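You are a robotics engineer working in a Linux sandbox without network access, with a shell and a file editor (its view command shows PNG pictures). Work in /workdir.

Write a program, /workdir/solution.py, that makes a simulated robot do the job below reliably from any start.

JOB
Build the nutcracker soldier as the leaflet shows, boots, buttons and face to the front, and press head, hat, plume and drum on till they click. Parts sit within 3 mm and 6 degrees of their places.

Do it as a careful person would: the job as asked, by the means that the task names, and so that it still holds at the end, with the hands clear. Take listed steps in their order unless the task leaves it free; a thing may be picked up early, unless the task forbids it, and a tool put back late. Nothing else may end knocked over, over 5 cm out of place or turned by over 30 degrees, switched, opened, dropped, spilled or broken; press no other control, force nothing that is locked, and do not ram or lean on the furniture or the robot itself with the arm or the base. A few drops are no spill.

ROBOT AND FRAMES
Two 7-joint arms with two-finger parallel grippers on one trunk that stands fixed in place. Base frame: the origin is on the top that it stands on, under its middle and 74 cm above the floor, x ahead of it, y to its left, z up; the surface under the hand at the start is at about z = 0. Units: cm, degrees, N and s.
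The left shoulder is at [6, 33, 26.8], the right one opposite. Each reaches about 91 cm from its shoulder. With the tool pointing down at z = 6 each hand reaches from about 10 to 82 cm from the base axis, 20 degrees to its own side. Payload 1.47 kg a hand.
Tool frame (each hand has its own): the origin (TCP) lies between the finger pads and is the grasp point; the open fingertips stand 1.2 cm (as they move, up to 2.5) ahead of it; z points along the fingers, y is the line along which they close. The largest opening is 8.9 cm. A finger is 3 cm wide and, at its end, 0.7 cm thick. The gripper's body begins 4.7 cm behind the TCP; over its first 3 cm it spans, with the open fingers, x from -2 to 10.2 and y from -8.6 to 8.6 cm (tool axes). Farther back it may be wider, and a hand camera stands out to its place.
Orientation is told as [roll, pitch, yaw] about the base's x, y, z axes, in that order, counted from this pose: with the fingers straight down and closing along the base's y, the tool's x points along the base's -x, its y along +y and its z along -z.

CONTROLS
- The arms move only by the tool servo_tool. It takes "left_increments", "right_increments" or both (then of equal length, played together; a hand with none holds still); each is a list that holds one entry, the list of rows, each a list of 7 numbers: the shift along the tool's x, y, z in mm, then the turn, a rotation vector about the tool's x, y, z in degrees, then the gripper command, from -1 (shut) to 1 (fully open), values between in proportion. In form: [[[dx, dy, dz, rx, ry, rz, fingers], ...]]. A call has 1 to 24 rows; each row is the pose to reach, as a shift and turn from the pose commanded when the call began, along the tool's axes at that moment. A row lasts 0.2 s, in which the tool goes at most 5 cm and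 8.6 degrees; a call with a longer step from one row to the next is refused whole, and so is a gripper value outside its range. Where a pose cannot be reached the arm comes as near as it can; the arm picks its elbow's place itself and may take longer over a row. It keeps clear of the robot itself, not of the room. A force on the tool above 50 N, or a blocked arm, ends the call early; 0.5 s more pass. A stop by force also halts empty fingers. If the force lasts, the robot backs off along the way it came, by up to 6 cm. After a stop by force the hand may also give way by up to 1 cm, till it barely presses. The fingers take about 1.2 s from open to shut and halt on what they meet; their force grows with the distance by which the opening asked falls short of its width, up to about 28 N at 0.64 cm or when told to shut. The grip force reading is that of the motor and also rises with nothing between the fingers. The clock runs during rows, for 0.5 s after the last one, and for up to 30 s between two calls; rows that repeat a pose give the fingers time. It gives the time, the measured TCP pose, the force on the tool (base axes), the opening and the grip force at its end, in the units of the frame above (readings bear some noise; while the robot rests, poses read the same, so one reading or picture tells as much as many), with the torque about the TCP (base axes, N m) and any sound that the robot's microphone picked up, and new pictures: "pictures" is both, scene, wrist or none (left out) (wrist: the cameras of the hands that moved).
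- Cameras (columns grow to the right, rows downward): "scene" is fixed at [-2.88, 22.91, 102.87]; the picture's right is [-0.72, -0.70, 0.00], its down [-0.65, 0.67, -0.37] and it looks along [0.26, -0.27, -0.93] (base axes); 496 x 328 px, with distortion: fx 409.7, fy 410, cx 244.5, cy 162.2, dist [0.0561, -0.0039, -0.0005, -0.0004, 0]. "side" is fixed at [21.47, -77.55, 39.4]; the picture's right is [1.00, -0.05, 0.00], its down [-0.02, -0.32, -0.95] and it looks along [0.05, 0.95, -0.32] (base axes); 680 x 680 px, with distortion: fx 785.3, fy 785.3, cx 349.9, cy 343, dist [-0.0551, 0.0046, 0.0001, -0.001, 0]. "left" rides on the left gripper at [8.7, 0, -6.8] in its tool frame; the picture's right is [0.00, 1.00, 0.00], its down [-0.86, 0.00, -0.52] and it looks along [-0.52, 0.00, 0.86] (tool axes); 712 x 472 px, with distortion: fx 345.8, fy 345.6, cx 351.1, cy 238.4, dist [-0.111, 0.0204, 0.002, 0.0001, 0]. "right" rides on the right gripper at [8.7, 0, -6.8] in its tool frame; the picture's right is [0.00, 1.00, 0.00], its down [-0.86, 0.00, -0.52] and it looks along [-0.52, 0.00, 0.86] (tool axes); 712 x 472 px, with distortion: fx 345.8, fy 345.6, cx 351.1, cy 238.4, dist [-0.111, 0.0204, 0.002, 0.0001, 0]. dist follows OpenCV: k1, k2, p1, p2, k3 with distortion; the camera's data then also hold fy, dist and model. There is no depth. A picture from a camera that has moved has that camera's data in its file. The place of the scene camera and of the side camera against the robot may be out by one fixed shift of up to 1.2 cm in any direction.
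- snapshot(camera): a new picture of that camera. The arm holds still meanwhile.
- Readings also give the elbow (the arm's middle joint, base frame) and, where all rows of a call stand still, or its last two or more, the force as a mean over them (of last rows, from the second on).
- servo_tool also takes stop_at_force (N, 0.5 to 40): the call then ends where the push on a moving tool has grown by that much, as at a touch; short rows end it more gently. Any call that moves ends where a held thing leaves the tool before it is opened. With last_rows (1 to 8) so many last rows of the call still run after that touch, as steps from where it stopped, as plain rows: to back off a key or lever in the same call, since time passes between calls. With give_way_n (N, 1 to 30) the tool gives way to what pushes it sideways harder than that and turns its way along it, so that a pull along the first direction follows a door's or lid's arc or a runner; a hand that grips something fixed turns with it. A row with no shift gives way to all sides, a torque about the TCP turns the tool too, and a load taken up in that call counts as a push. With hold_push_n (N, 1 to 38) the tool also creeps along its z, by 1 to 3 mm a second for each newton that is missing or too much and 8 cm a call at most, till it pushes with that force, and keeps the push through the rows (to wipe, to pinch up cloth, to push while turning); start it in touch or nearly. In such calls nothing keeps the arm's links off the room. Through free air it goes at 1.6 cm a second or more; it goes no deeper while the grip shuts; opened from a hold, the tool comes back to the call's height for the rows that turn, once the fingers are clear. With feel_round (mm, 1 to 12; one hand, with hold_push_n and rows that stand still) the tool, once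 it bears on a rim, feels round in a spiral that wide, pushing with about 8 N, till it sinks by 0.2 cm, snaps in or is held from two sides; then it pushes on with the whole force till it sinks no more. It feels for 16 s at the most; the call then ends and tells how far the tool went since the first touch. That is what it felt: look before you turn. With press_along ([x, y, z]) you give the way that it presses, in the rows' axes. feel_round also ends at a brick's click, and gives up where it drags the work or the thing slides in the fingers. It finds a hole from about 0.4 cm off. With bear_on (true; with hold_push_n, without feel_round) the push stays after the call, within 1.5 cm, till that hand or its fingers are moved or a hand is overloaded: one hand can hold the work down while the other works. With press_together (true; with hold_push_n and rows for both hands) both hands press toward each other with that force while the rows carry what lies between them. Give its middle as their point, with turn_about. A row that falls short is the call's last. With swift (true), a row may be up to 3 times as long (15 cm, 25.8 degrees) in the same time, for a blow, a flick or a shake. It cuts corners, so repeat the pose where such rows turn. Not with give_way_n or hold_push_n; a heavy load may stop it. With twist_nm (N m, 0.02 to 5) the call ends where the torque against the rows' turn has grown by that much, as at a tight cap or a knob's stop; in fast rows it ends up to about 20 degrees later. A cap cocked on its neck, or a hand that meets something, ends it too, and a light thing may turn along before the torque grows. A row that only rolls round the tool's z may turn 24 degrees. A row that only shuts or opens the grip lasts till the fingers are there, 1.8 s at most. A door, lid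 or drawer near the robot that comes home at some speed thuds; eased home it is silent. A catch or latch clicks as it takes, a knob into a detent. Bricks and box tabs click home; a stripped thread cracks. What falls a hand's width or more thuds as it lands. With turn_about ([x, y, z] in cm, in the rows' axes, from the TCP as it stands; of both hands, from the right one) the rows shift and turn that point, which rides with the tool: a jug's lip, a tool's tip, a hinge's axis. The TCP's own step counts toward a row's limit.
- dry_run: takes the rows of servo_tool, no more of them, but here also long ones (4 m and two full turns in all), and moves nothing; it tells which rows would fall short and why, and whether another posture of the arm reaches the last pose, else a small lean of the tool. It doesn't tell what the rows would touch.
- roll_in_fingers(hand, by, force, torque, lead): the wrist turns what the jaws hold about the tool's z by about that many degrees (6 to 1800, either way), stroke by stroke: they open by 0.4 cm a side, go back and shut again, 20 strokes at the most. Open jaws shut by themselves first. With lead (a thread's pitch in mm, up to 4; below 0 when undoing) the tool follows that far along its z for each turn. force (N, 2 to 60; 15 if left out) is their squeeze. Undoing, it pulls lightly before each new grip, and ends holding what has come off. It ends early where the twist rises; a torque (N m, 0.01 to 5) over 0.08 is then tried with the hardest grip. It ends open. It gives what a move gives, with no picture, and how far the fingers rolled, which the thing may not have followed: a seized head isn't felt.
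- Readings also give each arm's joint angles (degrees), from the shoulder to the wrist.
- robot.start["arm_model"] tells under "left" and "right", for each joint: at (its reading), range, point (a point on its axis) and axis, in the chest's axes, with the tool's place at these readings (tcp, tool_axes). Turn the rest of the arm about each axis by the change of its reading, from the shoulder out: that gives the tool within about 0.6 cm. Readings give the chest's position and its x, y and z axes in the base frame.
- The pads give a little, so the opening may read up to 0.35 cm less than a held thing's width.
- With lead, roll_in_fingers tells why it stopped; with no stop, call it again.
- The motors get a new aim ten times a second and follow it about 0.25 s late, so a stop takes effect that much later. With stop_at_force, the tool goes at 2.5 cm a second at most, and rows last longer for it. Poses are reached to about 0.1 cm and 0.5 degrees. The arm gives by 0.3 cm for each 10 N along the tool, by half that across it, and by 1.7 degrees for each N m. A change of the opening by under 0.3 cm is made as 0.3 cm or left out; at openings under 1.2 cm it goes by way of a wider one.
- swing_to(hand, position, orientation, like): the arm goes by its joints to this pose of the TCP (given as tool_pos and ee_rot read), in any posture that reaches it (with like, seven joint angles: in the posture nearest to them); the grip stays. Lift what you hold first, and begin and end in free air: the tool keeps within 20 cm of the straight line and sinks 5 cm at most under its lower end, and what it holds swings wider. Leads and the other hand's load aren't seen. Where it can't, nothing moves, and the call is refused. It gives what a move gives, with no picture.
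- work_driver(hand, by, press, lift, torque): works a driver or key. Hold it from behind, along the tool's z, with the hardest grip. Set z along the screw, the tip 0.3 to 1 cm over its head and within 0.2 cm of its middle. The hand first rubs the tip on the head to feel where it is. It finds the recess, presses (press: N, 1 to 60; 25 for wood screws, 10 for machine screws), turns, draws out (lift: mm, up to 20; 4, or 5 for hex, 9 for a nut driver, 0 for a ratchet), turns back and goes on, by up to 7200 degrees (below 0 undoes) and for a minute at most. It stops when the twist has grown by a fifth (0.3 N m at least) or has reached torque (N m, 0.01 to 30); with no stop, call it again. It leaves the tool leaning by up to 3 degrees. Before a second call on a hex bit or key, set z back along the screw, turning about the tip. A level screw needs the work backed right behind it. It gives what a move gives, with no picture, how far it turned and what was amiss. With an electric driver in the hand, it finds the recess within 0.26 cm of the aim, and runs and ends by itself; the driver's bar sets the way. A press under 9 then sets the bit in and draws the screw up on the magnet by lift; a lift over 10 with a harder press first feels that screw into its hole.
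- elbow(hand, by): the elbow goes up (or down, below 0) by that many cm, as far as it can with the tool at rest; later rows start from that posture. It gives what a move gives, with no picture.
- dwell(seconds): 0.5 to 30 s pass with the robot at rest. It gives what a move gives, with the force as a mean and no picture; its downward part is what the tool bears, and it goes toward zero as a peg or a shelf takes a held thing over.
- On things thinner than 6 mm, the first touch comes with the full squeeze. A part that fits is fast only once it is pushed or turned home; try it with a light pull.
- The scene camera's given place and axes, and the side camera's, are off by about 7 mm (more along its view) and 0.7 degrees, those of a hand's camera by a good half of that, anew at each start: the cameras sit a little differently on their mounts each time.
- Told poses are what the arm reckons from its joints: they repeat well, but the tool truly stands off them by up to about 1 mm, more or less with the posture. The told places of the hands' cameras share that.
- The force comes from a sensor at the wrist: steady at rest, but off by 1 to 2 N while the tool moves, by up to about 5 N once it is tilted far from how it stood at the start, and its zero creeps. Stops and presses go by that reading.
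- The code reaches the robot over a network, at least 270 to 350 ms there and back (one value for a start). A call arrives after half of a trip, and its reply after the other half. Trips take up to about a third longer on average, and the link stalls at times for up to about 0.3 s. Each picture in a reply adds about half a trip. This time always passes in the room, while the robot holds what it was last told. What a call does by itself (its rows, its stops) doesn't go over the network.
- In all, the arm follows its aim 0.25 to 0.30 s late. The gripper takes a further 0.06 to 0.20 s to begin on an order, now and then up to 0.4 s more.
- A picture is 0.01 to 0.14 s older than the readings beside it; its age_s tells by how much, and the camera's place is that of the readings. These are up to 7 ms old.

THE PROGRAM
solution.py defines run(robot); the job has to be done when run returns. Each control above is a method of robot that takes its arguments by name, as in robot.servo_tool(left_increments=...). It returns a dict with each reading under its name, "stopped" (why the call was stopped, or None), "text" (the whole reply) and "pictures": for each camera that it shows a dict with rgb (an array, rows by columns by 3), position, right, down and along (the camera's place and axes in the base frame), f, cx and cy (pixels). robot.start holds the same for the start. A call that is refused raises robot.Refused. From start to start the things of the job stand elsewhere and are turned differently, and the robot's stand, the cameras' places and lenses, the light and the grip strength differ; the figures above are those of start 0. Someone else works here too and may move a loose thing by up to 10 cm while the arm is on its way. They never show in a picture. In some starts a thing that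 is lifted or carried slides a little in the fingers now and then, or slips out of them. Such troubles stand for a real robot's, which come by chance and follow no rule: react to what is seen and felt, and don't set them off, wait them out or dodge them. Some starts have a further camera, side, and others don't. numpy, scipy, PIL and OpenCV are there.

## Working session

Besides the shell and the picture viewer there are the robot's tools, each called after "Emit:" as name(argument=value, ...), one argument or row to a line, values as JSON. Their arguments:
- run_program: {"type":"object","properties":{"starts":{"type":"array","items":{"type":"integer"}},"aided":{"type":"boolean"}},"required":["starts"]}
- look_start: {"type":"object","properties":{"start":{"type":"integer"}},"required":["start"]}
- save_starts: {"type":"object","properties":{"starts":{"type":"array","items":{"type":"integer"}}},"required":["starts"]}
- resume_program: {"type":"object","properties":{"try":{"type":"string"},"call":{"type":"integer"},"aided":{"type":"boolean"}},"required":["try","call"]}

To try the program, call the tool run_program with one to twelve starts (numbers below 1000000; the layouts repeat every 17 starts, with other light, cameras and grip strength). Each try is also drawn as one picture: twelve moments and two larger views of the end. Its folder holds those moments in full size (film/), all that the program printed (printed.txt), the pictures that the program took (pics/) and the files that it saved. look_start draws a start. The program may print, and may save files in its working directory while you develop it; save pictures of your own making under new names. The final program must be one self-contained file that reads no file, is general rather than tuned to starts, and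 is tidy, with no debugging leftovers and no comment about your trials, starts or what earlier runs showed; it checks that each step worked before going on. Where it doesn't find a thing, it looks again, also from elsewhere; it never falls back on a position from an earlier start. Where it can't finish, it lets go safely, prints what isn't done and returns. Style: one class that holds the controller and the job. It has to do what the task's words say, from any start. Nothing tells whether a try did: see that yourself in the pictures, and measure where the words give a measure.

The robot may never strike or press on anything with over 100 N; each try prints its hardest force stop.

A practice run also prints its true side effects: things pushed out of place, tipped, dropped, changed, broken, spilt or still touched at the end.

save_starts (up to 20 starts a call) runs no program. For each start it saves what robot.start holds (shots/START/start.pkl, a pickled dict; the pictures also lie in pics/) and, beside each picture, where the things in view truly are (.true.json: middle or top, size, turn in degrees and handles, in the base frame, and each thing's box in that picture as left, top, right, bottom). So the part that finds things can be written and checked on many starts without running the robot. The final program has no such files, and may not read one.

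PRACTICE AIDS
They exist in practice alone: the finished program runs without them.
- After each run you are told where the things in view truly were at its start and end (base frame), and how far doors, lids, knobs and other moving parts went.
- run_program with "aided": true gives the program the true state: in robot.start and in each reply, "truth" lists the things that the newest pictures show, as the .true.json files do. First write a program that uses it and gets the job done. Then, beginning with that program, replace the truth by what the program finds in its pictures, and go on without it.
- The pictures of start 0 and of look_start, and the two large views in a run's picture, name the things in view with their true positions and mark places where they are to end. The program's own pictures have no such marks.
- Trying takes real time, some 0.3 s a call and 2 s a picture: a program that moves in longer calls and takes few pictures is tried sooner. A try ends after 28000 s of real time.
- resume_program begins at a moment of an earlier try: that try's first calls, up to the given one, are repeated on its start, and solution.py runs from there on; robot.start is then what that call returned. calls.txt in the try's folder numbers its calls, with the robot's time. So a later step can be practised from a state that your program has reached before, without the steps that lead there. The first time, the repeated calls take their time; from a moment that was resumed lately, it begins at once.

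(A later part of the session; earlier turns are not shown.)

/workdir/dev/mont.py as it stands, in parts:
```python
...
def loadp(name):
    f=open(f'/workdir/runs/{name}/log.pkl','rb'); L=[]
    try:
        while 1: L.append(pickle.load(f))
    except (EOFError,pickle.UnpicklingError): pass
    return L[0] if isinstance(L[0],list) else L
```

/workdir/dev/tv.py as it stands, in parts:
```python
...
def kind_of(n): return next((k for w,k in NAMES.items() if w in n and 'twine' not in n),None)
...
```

```bash
cd /workdir/dev; export OMP_NUM_THREADS=1 OPENBLAS_NUM_THREADS=1; cat > q41.py <<'EOF'
from rp import *
for run in ('024_start106','024_start109','024_start1001'):
    L=loadp(run); last={}
    for t,r in L[1:]:
        for q in r.get('truth') or []:
            if kind_of(q['name'])=='arm' and 11<q['centre'][2]<12 :
                k=round(q['yaw']/90); v=(q['centre'],q['yaw'],q['tilt'],q['foot_top_z'],q['size'])
                if last.get(k)!=v: print(r['n'],t,v); last[k]=v
    os.system(f'grep -E "audit (one|other) arm" /workdir/runs/{run}/notes.txt')
EOF
python q41.py | cut -c1-130
```

```text
225 768 one arm audit one arm 0.97 [ 0.02 -0.01 -0.03] t 0.5 s -0.0 0.15
257 855 other arm audit other arm 0.74 [ 0.29 -0.01 -0.01] t 1.2 s -0.0 0.96
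265 877 other arm audit other arm 0.90 [ 0.22  0.01 -0.02] t 2.3 s -0.0 0.75
273 899 other arm audit other arm 0.95 [ 0.02  0.   -0.  ] t 0.3 s -0.0 0.06
373 1176 next audit one arm 0.93 [ 0.14  0.   -0.06] t 3.0 s -0.1 0.52
373 1176 next audit other arm 0.94 [ 0.28  0.   -0.04] t 1.9 s -0.0 0.94
381 1200 other arm audit other arm 0.98 [ 0.11 -0.02  0.01] t 1.2 s 0.0 0.36
383 1208 next audit one arm 0.91 [ 0.17  0.01 -0.06] t 3.2 s -0.1 0.61
383 1208 next audit other arm 0.89 [ 0.06  0.01 -0.01] t 0.9 s 0.0 0.22
417 1309 next audit one arm 0.91 [ 0.13  0.   -0.06] t 2.4 s -0.1 0.49
417 1309 next audit other arm 0.91 [ 0.14 -0.   -0.04] t 2.1 s 0.0 0.47
101 one arm ([31.5, 0.7, 11.3], 102.0, 15, [7.2, 15.3], [3.3, 1.7, 7.4])
102 one arm ([31.6, 0.0, 11.2], 102.0, 15, [7.2, 15.3], [3.3, 1.7, 7.4])
103 one arm ([31.7, -0.4, 11.3], 101.0, 15, [7.2, 15.3], [3.3, 1.7, 7.4])
104 one arm ([31.4, 0.8, 11.2], 101.0, 15, [7.2, 15.2], [3.3, 1.7, 7.4])
105 one arm ([31.4, 0.8, 11.3], 101.0, 15, [7.3, 15.3], [3.3, 1.7, 7.4])
106 one arm ([31.6, 0.0, 11.3], 101.0, 15, [7.2, 15.3], [3.3, 1.7, 7.4])
107 one arm ([31.6, -0.4, 11.3], 101.0, 15, [7.3, 15.4], [3.3, 1.7, 7.4])
108 one arm ([31.5, 0.7, 11.2], 101.0, 15, [7.2, 15.2], [3.3, 1.7, 7.4])
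109 one arm ([31.4, 0.7, 11.1], 102.0, 15, [7.1, 15.1], [3.3, 1.7, 7.4])
110 one arm ([31.6, -0.1, 11.1], 102.0, 15, [7.1, 15.1], [3.3, 1.7, 7.4])
111 one arm ([31.7, -0.4, 11.1], 102.0, 15, [7.1, 15.2], [3.3, 1.7, 7.4])
112 one arm ([31.4, 0.7, 11.1], 102.0, 15, [7.1, 15.1], [3.3, 1.7, 7.4])
113 one arm ([31.6, 0.7, 11.2], 102.0, 15, [7.2, 15.3], [3.3, 1.7, 7.4])
114 one arm ([31.6, 0.0, 11.2], 102.0, 15, [7.2, 15.3], [3.3, 1.7, 7.4])
115 one arm ([31.7, -0.4, 11.3], 101.0, 15, [7.2, 15.3], [3.3, 1.7, 7.4])
116 one arm ([31.5, 0.8, 11.2], 101.0, 15, [7.2, 15.2], [3.3, 1.7, 7.4])
117 one arm ([31.3, 0.7, 11.2], 101.0, 15, [7.2, 15.2], [3.3, 1.7, 7.4])
118 one arm ([31.5, -0.1, 11.3], 101.0, 15, [7.2, 15.3], [3.3, 1.7, 7.4])
119 one arm ([31.6, -0.5, 11.3], 101.0, 16, [7.3, 15.4], [3.3, 1.7, 7.4])
120 one arm ([31.6, -0.9, 11.4], 101.0, 17, [7.3, 15.4], [3.3, 1.7, 7.4])
121 one arm ([31.4, 0.6, 11.3], 102.0, 17, [7.3, 15.3], [3.3, 1.7, 7.4])
122 one arm ([31.5, 0.5, 11.4], 101.0, 17, [7.4, 15.5], [3.3, 1.7, 7.4])
123 one arm ([31.7, -0.3, 11.5], 101.0, 17, [7.5, 15.5], [3.3, 1.7, 7.4])
124 one arm ([31.7, -0.8, 11.5], 101.0, 18, [7.4, 15.5], [3.3, 1.7, 7.4])
125 one arm ([31.5, 0.5, 11.4], 101.0, 18, [7.4, 15.5], [3.3, 1.7, 7.4])
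134 one arm ([31.5, 0.4, 11.3], 101.0, 17, [7.3, 15.4], [3.3, 1.7, 7.4])
135 one arm ([31.7, -0.3, 11.3], 101.0, 17, [7.2, 15.3], [3.3, 1.7, 7.4])
136 one arm ([31.7, -0.7, 11.3], 101.0, 17, [7.3, 15.4], [3.3, 1.7, 7.4])
137 one arm ([31.8, -1.1, 11.4], 101.0, 17, [7.3, 15.4], [3.3, 1.7, 7.4])
138 one arm ([31.5, 0.4, 11.3], 101.0, 17, [7.2, 15.3], [3.3, 1.7, 7.4])
139 one arm ([31.5, 0.3, 11.4], 101.0, 17, [7.3, 15.4], [3.3, 1.7, 7.4])
214 one arm ([31.4, 0.8, 11.7], 102.0, 0, [8.0, 15.4], [3.3, 1.7, 7.4])
215 one arm ([31.6, 0.0, 11.7], 102.0, 0, [7.9, 15.4], [3.3, 1.7, 7.4])
216 one arm ([31.7, -0.4, 11.6], 102.0, 0, [7.9, 15.3], [3.3, 1.7, 7.4])
217 one arm ([31.8, -0.9, 11.6], 102.0, 0, [7.9, 15.3], [3.3, 1.7, 7.4])
218 one arm ([31.8, -1.3, 11.7], 102.0, 0, [8.0, 15.4], [3.3, 1.7, 7.4])
219 one arm ([31.8, -1.2, 11.6], 104.0, 0, [7.9, 15.3], [3.3, 1.7, 7.4])
244 other arm ([33.4, -8.3, 11.6], -75.0, 1, [7.9, 15.3], [3.3, 1.7, 7.4])
245 other arm ([33.2, -7.4, 11.6], -74.0, 0, [7.9, 15.3], [3.3, 1.7, 7.4])
245 other arm ([31.9, -1.2, 11.6], 102.0, 1, [7.9, 15.3], [3.3, 1.7, 7.4])
246 other arm ([33.1, -7.1, 11.7], -74.0, 0, [8.0, 15.4], [3.3, 1.7, 7.4])
246 other arm ([31.9, -1.2, 11.6], 102.0, 1, [7.8, 15.3], [3.3, 1.7, 7.4])
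247 other arm ([33.1, -6.6, 11.6], -74.0, 0, [7.9, 15.4], [3.3, 1.7, 7.4])
247 other arm ([31.8, -1.0, 11.6], 103.0, 1, [7.8, 15.3], [3.3, 1.7, 7.4])
248 other arm ([32.9, -6.2, 11.7], -74.0, 0, [8.0, 15.4], [3.3, 1.7, 7.4])
248 other arm ([31.7, -0.6, 11.6], 103.0, 2, [7.9, 15.4], [3.3, 1.7, 7.4])
249 other arm ([33.0, -6.6, 11.6], -75.0, 3, [7.8, 15.3], [3.3, 1.7, 7.4])
249 other arm ([31.9, -1.1, 11.6], 102.0, 1, [7.9, 15.3], [3.3, 1.7, 7.4])
261 other arm ([33.0, -6.3, 11.7], -76.0, 2, [7.9, 15.4], [3.3, 1.7, 7.4])
261 other arm ([31.8, -0.9, 11.6], 102.0, 2, [7.8, 15.3], [3.3, 1.7, 7.4])
262 other arm ([33.0, -6.4, 11.6], -76.0, 3, [7.8, 15.3], [3.3, 1.7, 7.4])
262 other arm ([31.9, -1.1, 11.6], 102.0, 1, [7.9, 15.3], [3.3, 1.7, 7.4])
269 other arm ([33.0, -6.3, 11.6], -76.0, 0, [7.9, 15.3], [3.3, 1.7, 7.4])
297 head ([33.0, -6.3, 11.6], -77.0, 1, [7.9, 15.3], [3.3, 1.7, 7.4])
297 head ([31.9, -1.1, 11.6], 103.0, 1, [7.9, 15.3], [3.3, 1.7, 7.4])
298 head ([31.9, -1.1, 11.6], 102.0, 1, [7.9, 15.3], [3.3, 1.7, 7.4])
299 head ([31.9, -1.1, 11.6], 102.0, 1, [7.8, 15.3], [3.3, 1.7, 7.4])
307 head ([33.0, -6.3, 11.6], -77.0, 1, [7.8, 15.3], [3.3, 1.7, 7.4])
307 head ([31.9, -1.1, 11.6], 102.0, 1, [7.9, 15.3], [3.3, 1.7, 7.4])
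308 head ([31.9, -1.1, 11.6], 102.0, 1, [7.8, 15.3], [3.3, 1.7, 7.4])
309 head ([33.1, -6.4, 11.6], -77.0, 1, [7.8, 15.3], [3.3, 1.7, 7.4])
309 head ([32.0, -1.1, 11.6], 102.0, 1, [7.9, 15.3], [3.3, 1.7, 7.4])
310 head ([32.0, -1.1, 11.6], 102.0, 1, [7.8, 15.3], [3.3, 1.7, 7.4])
311 head ([33.0, -6.4, 11.6], -77.0, 1, [7.8, 15.3], [3.3, 1.7, 7.4])
311 head ([31.9, -1.1, 11.6], 102.0, 1, [7.8, 15.3], [3.3, 1.7, 7.4])
342 hat ([33.1, -6.4, 11.6], -77.0, 1, [7.8, 15.3], [3.3, 1.7, 7.4])
342 hat ([32.0, -1.1, 11.6], 102.0, 1, [7.8, 15.3], [3.3, 1.7, 7.4])
343 hat ([32.0, -1.1, 11.6], 102.0, 1, [7.9, 15.3], [3.3, 1.7, 7.4])
344 hat ([33.0, -6.4, 11.6], -77.0, 1, [7.8, 15.3], [3.3, 1.7, 7.4])
344 hat ([32.0, -1.1, 11.6], 102.0, 1, [7.8, 15.3], [3.3, 1.7, 7.4])
345 hat ([33.1, -6.4, 11.6], -77.0, 2, [7.8, 15.3], [3.3, 1.7, 7.4])
345 hat ([32.0, -1.2, 11.6], 102.0, 1, [7.8, 15.3], [3.3, 1.7, 7.4])
346 hat ([33.1, -6.4, 11.6], -77.0, 1, [7.9, 15.4], [3.3, 1.7, 7.4])
346 hat ([32.0, -1.1, 11.6], 102.0, 2, [7.8, 15.4], [3.3, 1.7, 7.4])
347 hat ([33.0, -6.6, 11.6], -79.0, 3, [7.8, 15.3], [3.3, 1.7, 7.4])
347 hat ([32.0, -1.1, 11.6], 101.0, 3, [7.8, 15.4], [3.3, 1.7, 7.4])
364 plume ([32.0, -1.2, 11.6], 101.0, 3, [7.8, 15.4], [3.3, 1.7, 7.4])
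365 plume ([32.0, -1.1, 11.6], 101.0, 3, [7.8, 15.4], [3.3, 1.7, 7.4])
366 plume ([33.1, -6.6, 11.6], -79.0, 3, [7.8, 15.3], [3.3, 1.7, 7.4])
366 plume ([32.1, -1.1, 11.6], 101.0, 3, [7.8, 15.4], [3.3, 1.7, 7.4])
367 plume ([32.0, -1.1, 11.6], 101.0, 3, [7.8, 15.4], [3.3, 1.7, 7.4])
368 plume ([33.0, -6.6, 11.6], -79.0, 3, [7.8, 15.3], [3.3, 1.7, 7.4])
377 other arm ([33.0, -6.4, 11.6], -79.0, 2, [7.9, 15.4], [3.3, 1.7, 7.4])
377 other arm ([32.0, -0.9, 11.6], 101.0, 4, [7.7, 15.4], [3.3, 1.7, 7.4])
378 other arm ([33.0, -6.4, 11.6], -79.0, 1, [7.8, 15.3], [3.3, 1.7, 7.4])
378 other arm ([32.0, -1.1, 11.6], 101.0, 3, [7.8, 15.4], [3.3, 1.7, 7.4])
394 staff ([33.0, -6.4, 11.6], -79.0, 2, [7.8, 15.3], [3.3, 1.7, 7.4])
408 drum ([33.1, -6.4, 11.6], -78.0, 2, [7.8, 15.3], [3.3, 1.7, 7.4])
408 drum ([32.0, -1.1, 11.6], 102.0, 3, [7.8, 15.4], [3.3, 1.7, 7.4])
411 drum ([32.0, -1.0, 11.6], 102.0, 3, [7.8, 15.4], [3.3, 1.7, 7.4])
412 drum ([33.1, -6.3, 11.6], -78.0, 2, [7.8, 15.3], [3.3, 1.7, 7.4])
138 other arm ([35.7, -5.4, 11.6], -58.0, 0, [7.9, 15.4], [3.3, 1.7, 7.4])
139 other arm ([35.3, -4.9, 11.6], -58.0, 0, [7.9, 15.3], [3.3, 1.7, 7.4])
140 other arm ([35.1, -4.5, 11.7], -58.0, 0, [8.0, 15.4], [3.3, 1.7, 7.4])
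141 other arm ([34.9, -4.1, 11.6], -58.0, 0, [7.9, 15.3], [3.3, 1.7, 7.4])
142 other arm ([34.7, -3.8, 11.6], -58.0, 0, [7.9, 15.3], [3.3, 1.7, 7.4])
143 other arm ([34.7, -3.8, 11.6], -57.0, 0, [7.9, 15.3], [3.3, 1.7, 7.4])
164 one arm ([30.9, 2.4, 11.7], 122.0, 0, [8.0, 15.4], [3.3, 1.7, 7.4])
165 one arm ([31.4, 1.8, 11.7], 122.0, 0, [8.0, 15.4], [3.3, 1.7, 7.4])
165 one arm ([34.8, -3.8, 11.6], -57.0, 1, [7.8, 15.3], [3.3, 1.7, 7.4])
166 one arm ([31.5, 1.5, 11.7], 122.0, 0, [8.0, 15.4], [3.3, 1.7, 7.4])
166 one arm ([34.8, -3.8, 11.6], -57.0, 1, [7.9, 15.3], [3.3, 1.7, 7.4])
167 one arm ([31.7, 1.2, 11.6], 122.0, 0, [7.9, 15.3], [3.3, 1.7, 7.4])
167 one arm ([34.7, -3.8, 11.6], -57.0, 0, [7.9, 15.3], [3.3, 1.7, 7.4])
168 one arm ([32.0, 0.7, 11.6], 122.0, 0, [7.9, 15.3], [3.3, 1.7, 7.4])
169 one arm ([32.0, 0.8, 11.6], 121.0, 0, [7.9, 15.3], [3.3, 1.7, 7.4])
169 one arm ([34.8, -3.8, 11.6], -57.0, 0, [7.9, 15.3], [3.3, 1.7, 7.4])
194 head ([34.8, -3.8, 11.6], -57.0, 1, [7.9, 15.3], [3.3, 1.7, 7.4])
196 head ([32.0, 0.8, 11.8], 121.0, 0, [8.0, 15.5], [3.3, 1.7, 7.4])
196 head ([34.8, -3.8, 11.7], -57.0, 1, [8.0, 15.5], [3.3, 1.7, 7.4])
197 head ([32.0, 0.8, 11.6], 121.0, 0, [7.9, 15.3], [3.3, 1.7, 7.4])
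197 head ([34.8, -3.8, 11.6], -57.0, 1, [7.8, 15.3], [3.3, 1.7, 7.4])
208 head ([32.0, 0.8, 11.6], 121.0, 1, [7.9, 15.3], [3.3, 1.7, 7.4])
208 head ([34.8, -3.7, 11.6], -57.0, 1, [7.8, 15.3], [3.3, 1.7, 7.4])149 524 other arm audit other arm 0.96 [-0.01  0.01 -0.  ] t 
177 604 one arm audit one arm 0.98 [-0.   -0.01 -0.03] t 0.1 s -0.0 0.09
264 833 next audit one arm 0.94 [ 0.08  0.01 -0.05] t 1.2 s -0.0 0.30
264 833 next audit other arm 0.98 [ 0.18 -0.02 -0.  ] t 2.1 s 0.0 0.59
314 984 next audit one arm 0.95 [ 0.15  0.02 -0.02] t 1.7 s -0.0 0.50
314 984 next audit other arm 0.96 [ 0.19 -0.01 -0.03] t 2.4 s 0.0 0.64
330 1033 next audit one arm 0.88 [ 0.12  0.   -0.05] t 1.4 s 0.0 0.42
330 1033 next audit other arm 0.99 [ 0.18  0.   -0.04] t 2.3 s 0.0 0.62
105 389 one arm audit one arm 1.00 [ 0.03 -0.01 -0.03] t 0.4 s 0.0 0.13
126 451 other arm audit other arm 0.90 [ 0.02 -0.05  0.02] t 0.8 s 0.0 0.27
265 868 next audit one arm 0.94 [ 0.15  0.04 -0.04] t 2.0 s 0.0 0.53
265 868 next audit other arm 0.92 [ 0.08 -0.03 -0.03] t 1.5 s 0.0 0.30
326 1059 next audit one arm 0.95 [ 0.15  0.05 -0.04] t 1.9 s -0.0 0.54
326 1059 next audit other arm 0.96 [ 0.13 -0.04 -0.04] t 2.6 s -0.0 0.48

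210 head ([32.0, 0.8, 11.6], 121.0, 1, [7.8, 15.3], [3.3, 1.7, 7.4])
210 head ([34.8, -3.8, 11.6], -57.0, 1, [7.8, 15.3], [3.3, 1.7, 7.4])
211 head ([34.8, -3.7, 11.6], -57.0, 1, [7.8, 15.3], [3.3, 1.7, 7.4])
212 head ([34.8, -3.8, 11.6], -57.0, 2, [7.8, 15.3], [3.3, 1.7, 7.4])
213 head ([32.0, 0.8, 11.6], 121.0, 1, [7.9, 15.3], [3.3, 1.7, 7.4])
214 head ([32.0, 0.8, 11.6], 121.0, 1, [7.8, 15.3], [3.3, 1.7, 7.4])
214 head ([34.8, -3.8, 11.6], -57.0, 1, [7.8, 15.3], [3.3, 1.7, 7.4])
228 hat ([34.8, -3.8, 11.6], -57.0, 2, [7.8, 15.3], [3.3, 1.7, 7.4])
230 hat ([34.8, -3.7, 11.6], -57.0, 2, [7.8, 15.3], [3.3, 1.7, 7.4])
231 hat ([34.8, -3.8, 11.6], -57.0, 2, [7.8, 15.3], [3.3, 1.7, 7.4])
251 plume ([32.0, 0.8, 11.6], 121.0, 2, [7.8, 15.3], [3.3, 1.7, 7.4])
252 plume ([32.0, 0.9, 11.6], 121.0, 2, [7.8, 15.3], [3.3, 1.7, 7.4])
252 plume ([34.9, -3.7, 11.6], -57.0, 2, [7.8, 15.3], [3.3, 1.7, 7.4])
254 plume ([32.0, 0.8, 11.6], 121.0, 2, [7.8, 15.3], [3.3, 1.7, 7.4])
254 plume ([34.9, -3.8, 11.6], -57.0, 2, [7.8, 15.3], [3.3, 1.7, 7.4])
256 plume ([34.8, -3.8, 11.6], -57.0, 2, [7.8, 15.3], [3.3, 1.7, 7.4])
307 drum ([31.9, 0.8, 11.6], 121.0, 2, [7.8, 15.3], [3.3, 1.7, 7.4])
307 drum ([34.9, -3.8, 11.6], -57.0, 3, [7.8, 15.3], [3.3, 1.7, 7.4])
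308 drum ([31.9, 0.9, 11.6], 121.0, 2, [7.8, 15.3], [3.3, 1.7, 7.4])
308 drum ([34.9, -3.7, 11.6], -57.0, 2, [7.8, 15.3], [3.3, 1.7, 7.4])
309 drum ([31.9, 0.9, 11.6], 122.0, 2, [7.8, 15.3], [3.3, 1.7, 7.4])
97 one arm ([41.8, 9.3, 11.7], -110.0, 0, [8.0, 15.4], [3.3, 1.7, 7.4])
98 one arm ([42.1, 10.1, 11.6], -110.0, 0, [7.9, 15.3], [3.3, 1.7, 7.4])
99 one arm ([42.2, 10.4, 11.7], -110.0, 0, [8.0, 15.4], [3.3, 1.7, 7.4])
100 one arm ([42.4, 10.9, 11.6], -110.0, 0, [7.9, 15.4], [3.3, 1.7, 7.4])
101 one arm ([42.6, 11.3, 11.7], -110.0, 0, [7.9, 15.4], [3.3, 1.7, 7.4])
102 one arm ([42.6, 11.2, 11.6], -110.0, 0, [7.9, 15.3], [3.3, 1.7, 7.4])
118 other arm ([45.1, 18.1, 11.7], 70.0, 0, [8.0, 15.4], [3.3, 1.7, 7.4])
119 other arm ([42.5, 11.2, 11.6], -110.0, 1, [7.9, 15.3], [3.3, 1.7, 7.4])
119 other arm ([44.7, 17.4, 11.6], 70.0, 0, [7.9, 15.3], [3.3, 1.7, 7.4])
120 other arm ([42.5, 11.2, 11.6], -110.0, 1, [7.8, 15.3], [3.3, 1.7, 7.4])
120 other arm ([44.6, 17.0, 11.7], 70.0, 0, [8.0, 15.4], [3.3, 1.7, 7.4])
121 other arm ([44.5, 16.6, 11.7], 70.0, 0, [7.9, 15.4], [3.3, 1.7, 7.4])
122 other arm ([42.5, 11.0, 11.6], -110.0, 2, [7.8, 15.3], [3.3, 1.7, 7.4])
122 other arm ([44.4, 16.1, 11.7], 70.0, 0, [8.0, 15.4], [3.3, 1.7, 7.4])
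123 other arm ([42.5, 11.2, 11.6], -110.0, 1, [7.9, 15.3], [3.3, 1.7, 7.4])
123 other arm ([44.4, 16.2, 11.6], 70.0, 0, [7.9, 15.3], [3.3, 1.7, 7.4])
184 head ([42.5, 11.2, 11.6], -110.0, 1, [7.8, 15.3], [3.3, 1.7, 7.4])
185 head ([44.4, 16.2, 11.6], 69.0, 1, [7.9, 15.3], [3.3, 1.7, 7.4])
186 head ([42.5, 11.2, 11.6], -110.0, 1, [7.9, 15.3], [3.3, 1.7, 7.4])
186 head ([44.4, 16.3, 11.6], 69.0, 1, [7.8, 15.3], [3.3, 1.7, 7.4])
187 head ([42.5, 11.2, 11.6], -110.0, 1, [7.8, 15.3], [3.3, 1.7, 7.4])
187 head ([44.4, 16.2, 11.6], 69.0, 1, [7.9, 15.3], [3.3, 1.7, 7.4])
199 head ([42.5, 11.3, 11.6], -110.0, 1, [7.8, 15.3], [3.3, 1.7, 7.4])
199 head ([44.4, 16.3, 11.6], 69.0, 1, [7.8, 15.3], [3.3, 1.7, 7.4])
200 head ([42.5, 11.2, 11.6], -110.0, 1, [7.8, 15.3], [3.3, 1.7, 7.4])
200 head ([44.4, 16.2, 11.6], 69.0, 1, [7.8, 15.3], [3.3, 1.7, 7.4])
204 head ([44.4, 16.3, 11.6], 69.0, 1, [7.8, 15.3], [3.3, 1.7, 7.4])
205 head ([42.5, 11.2, 11.6], -110.0, 2, [7.8, 15.3], [3.3, 1.7, 7.4])
237 hat ([44.4, 16.2, 11.6], 69.0, 1, [7.8, 15.3], [3.3, 1.7, 7.4])
239 hat ([44.4, 16.2, 11.6], 70.0, 1, [7.8, 15.3], [3.3, 1.7, 7.4])
255 plume ([44.5, 16.2, 11.6], 70.0, 1, [7.8, 15.3], [3.3, 1.7, 7.4])
256 plume ([44.5, 16.2, 11.6], 70.0, 2, [7.8, 15.3], [3.3, 1.7, 7.4])
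259 plume ([44.5, 16.3, 11.6], 70.0, 2, [7.8, 15.3], [3.3, 1.7, 7.4])
299 staff ([44.4, 16.2, 11.6], 70.0, 2, [7.8, 15.3], [3.3, 1.7, 7.4])
300 staff ([42.5, 11.1, 11.6], -110.0, 2, [7.8, 15.3], [3.3, 1.7, 7.4])
317 drum ([42.5, 11.2, 11.6], -110.0, 2, [7.8, 15.3], [3.3, 1.7, 7.4])
317 drum ([44.5, 16.3, 11.6], 69.0, 3, [7.8, 15.4], [3.3, 1.7, 7.4])
```

```bash
cd /workdir/dev; ls; wc -l p*.py; cat mk.sh; cat final.py | head -60
```

```text
__pycache__
au.py
bak.sh
c1.py
c2.py
c3.py
c4.py
cal0.pkl
cal14.pkl
cal15.pkl
cal16.pkl
cal2.pkl
cal3.pkl
cal4.pkl
cal9.pkl
chk.py
core.py
dev.py
dims.py
e.py
e1.py
e10.py
e11.py
e12.py
e13.py
e2.py
e3.py
e4.py
e5.py
e6.py
e7.py
e8.py
e9.py
e_.py
ed.py
ex.py
fb.py
final.py
final_023.py
full.py
lay0.pkl
lay1.pkl
lay10.pkl
lay11.pkl
lay12.pkl
lay13.pkl
lay14.pkl
lay15.pkl
lay16.pkl
lay2.pkl
lay3.pkl
lay4.pkl
lay5.pkl
lay6.pkl
lay8.pkl
lay9.pkl
lg.py
mem.py
mem2.py
mk.sh
mont.py
notes.txt
o1
o2
p0_head.py
p0b_shapes.py
p1_class.py
p2_motion.py
p3_vision.py
p4_job.py
p5_do.py
q1.py
q10.py
q11.py
q12.py
q13.py
q14.py
q15.py
q16.py
q17.py
q18.py
q19.py
q2.py
q20.py
q21.py
q22.py
q23.py
q24.py
q25.py
q26.py
q27.py
q28.py
q29.py
q3.py
q30.py
q31.py
q32.py
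q33.py
q34.py
q35.py
q36.py
q37.py
q38.py
q39.py
q4.py
q40.py
q41.py
q5.py
q6.py
q7.py
q8.py
q9.py
res.py
resume.txt
rows.pkl
rows2.pkl
rp.py
shapes0.py
st.py
stub.py
survey.py
t1.py
t10.py
t11.py
t12.py
t13.py
t14.py
t15.py
t16.py
t17.py
t2.py
t3.py
t4.py
t5.py
t6.py
t7.py
t8.py
t9.py
te.py
tm.py
tour.py
tp.py
tq.py
tq2.py
tq3.py
tr.py
tr2.py
truth.py
tt.py
tv.py
tva.sh
vis0.py
x1.py
x2.py
   277 p0_head.py
   456 p0b_shapes.py
    21 p1_class.py
   407 p2_motion.py
   307 p3_vision.py
   376 p4_job.py
   537 p5_do.py
  2381 total
cd /workdir/dev; cat p0_head.py p0b_shapes.py p1_class.py p2_motion.py p3_vision.py p4_job.py p5_do.py > core.py
"""core.py without its development notes -> final solution"""
import ast,re,sys
src=open('/workdir/dev/core.py').read().split('\n'); drop=set()
for n in ast.walk(ast.parse('\n'.join(src))):
    if isinstance(n,ast.Expr) and isinstance(n.value,ast.Call) and isinstance(n.value.func,ast.Attribute) and n.value.func.attr in('note','checkpoint'):
        drop|=set(range(n.lineno-1,n.end_lineno))
out='\n'.join(l for i,l in enumerate(src) if i not in drop)
ast.parse(out); assert 'self.note' not in out and 'checkpoint' not in out
open(sys.argv[1] if len(sys.argv)>1 else '/workdir/solution.py','w').write(out)
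print(len(out.split('\n')),'lines; longest',max(map(len,out.split('\n'))))
```

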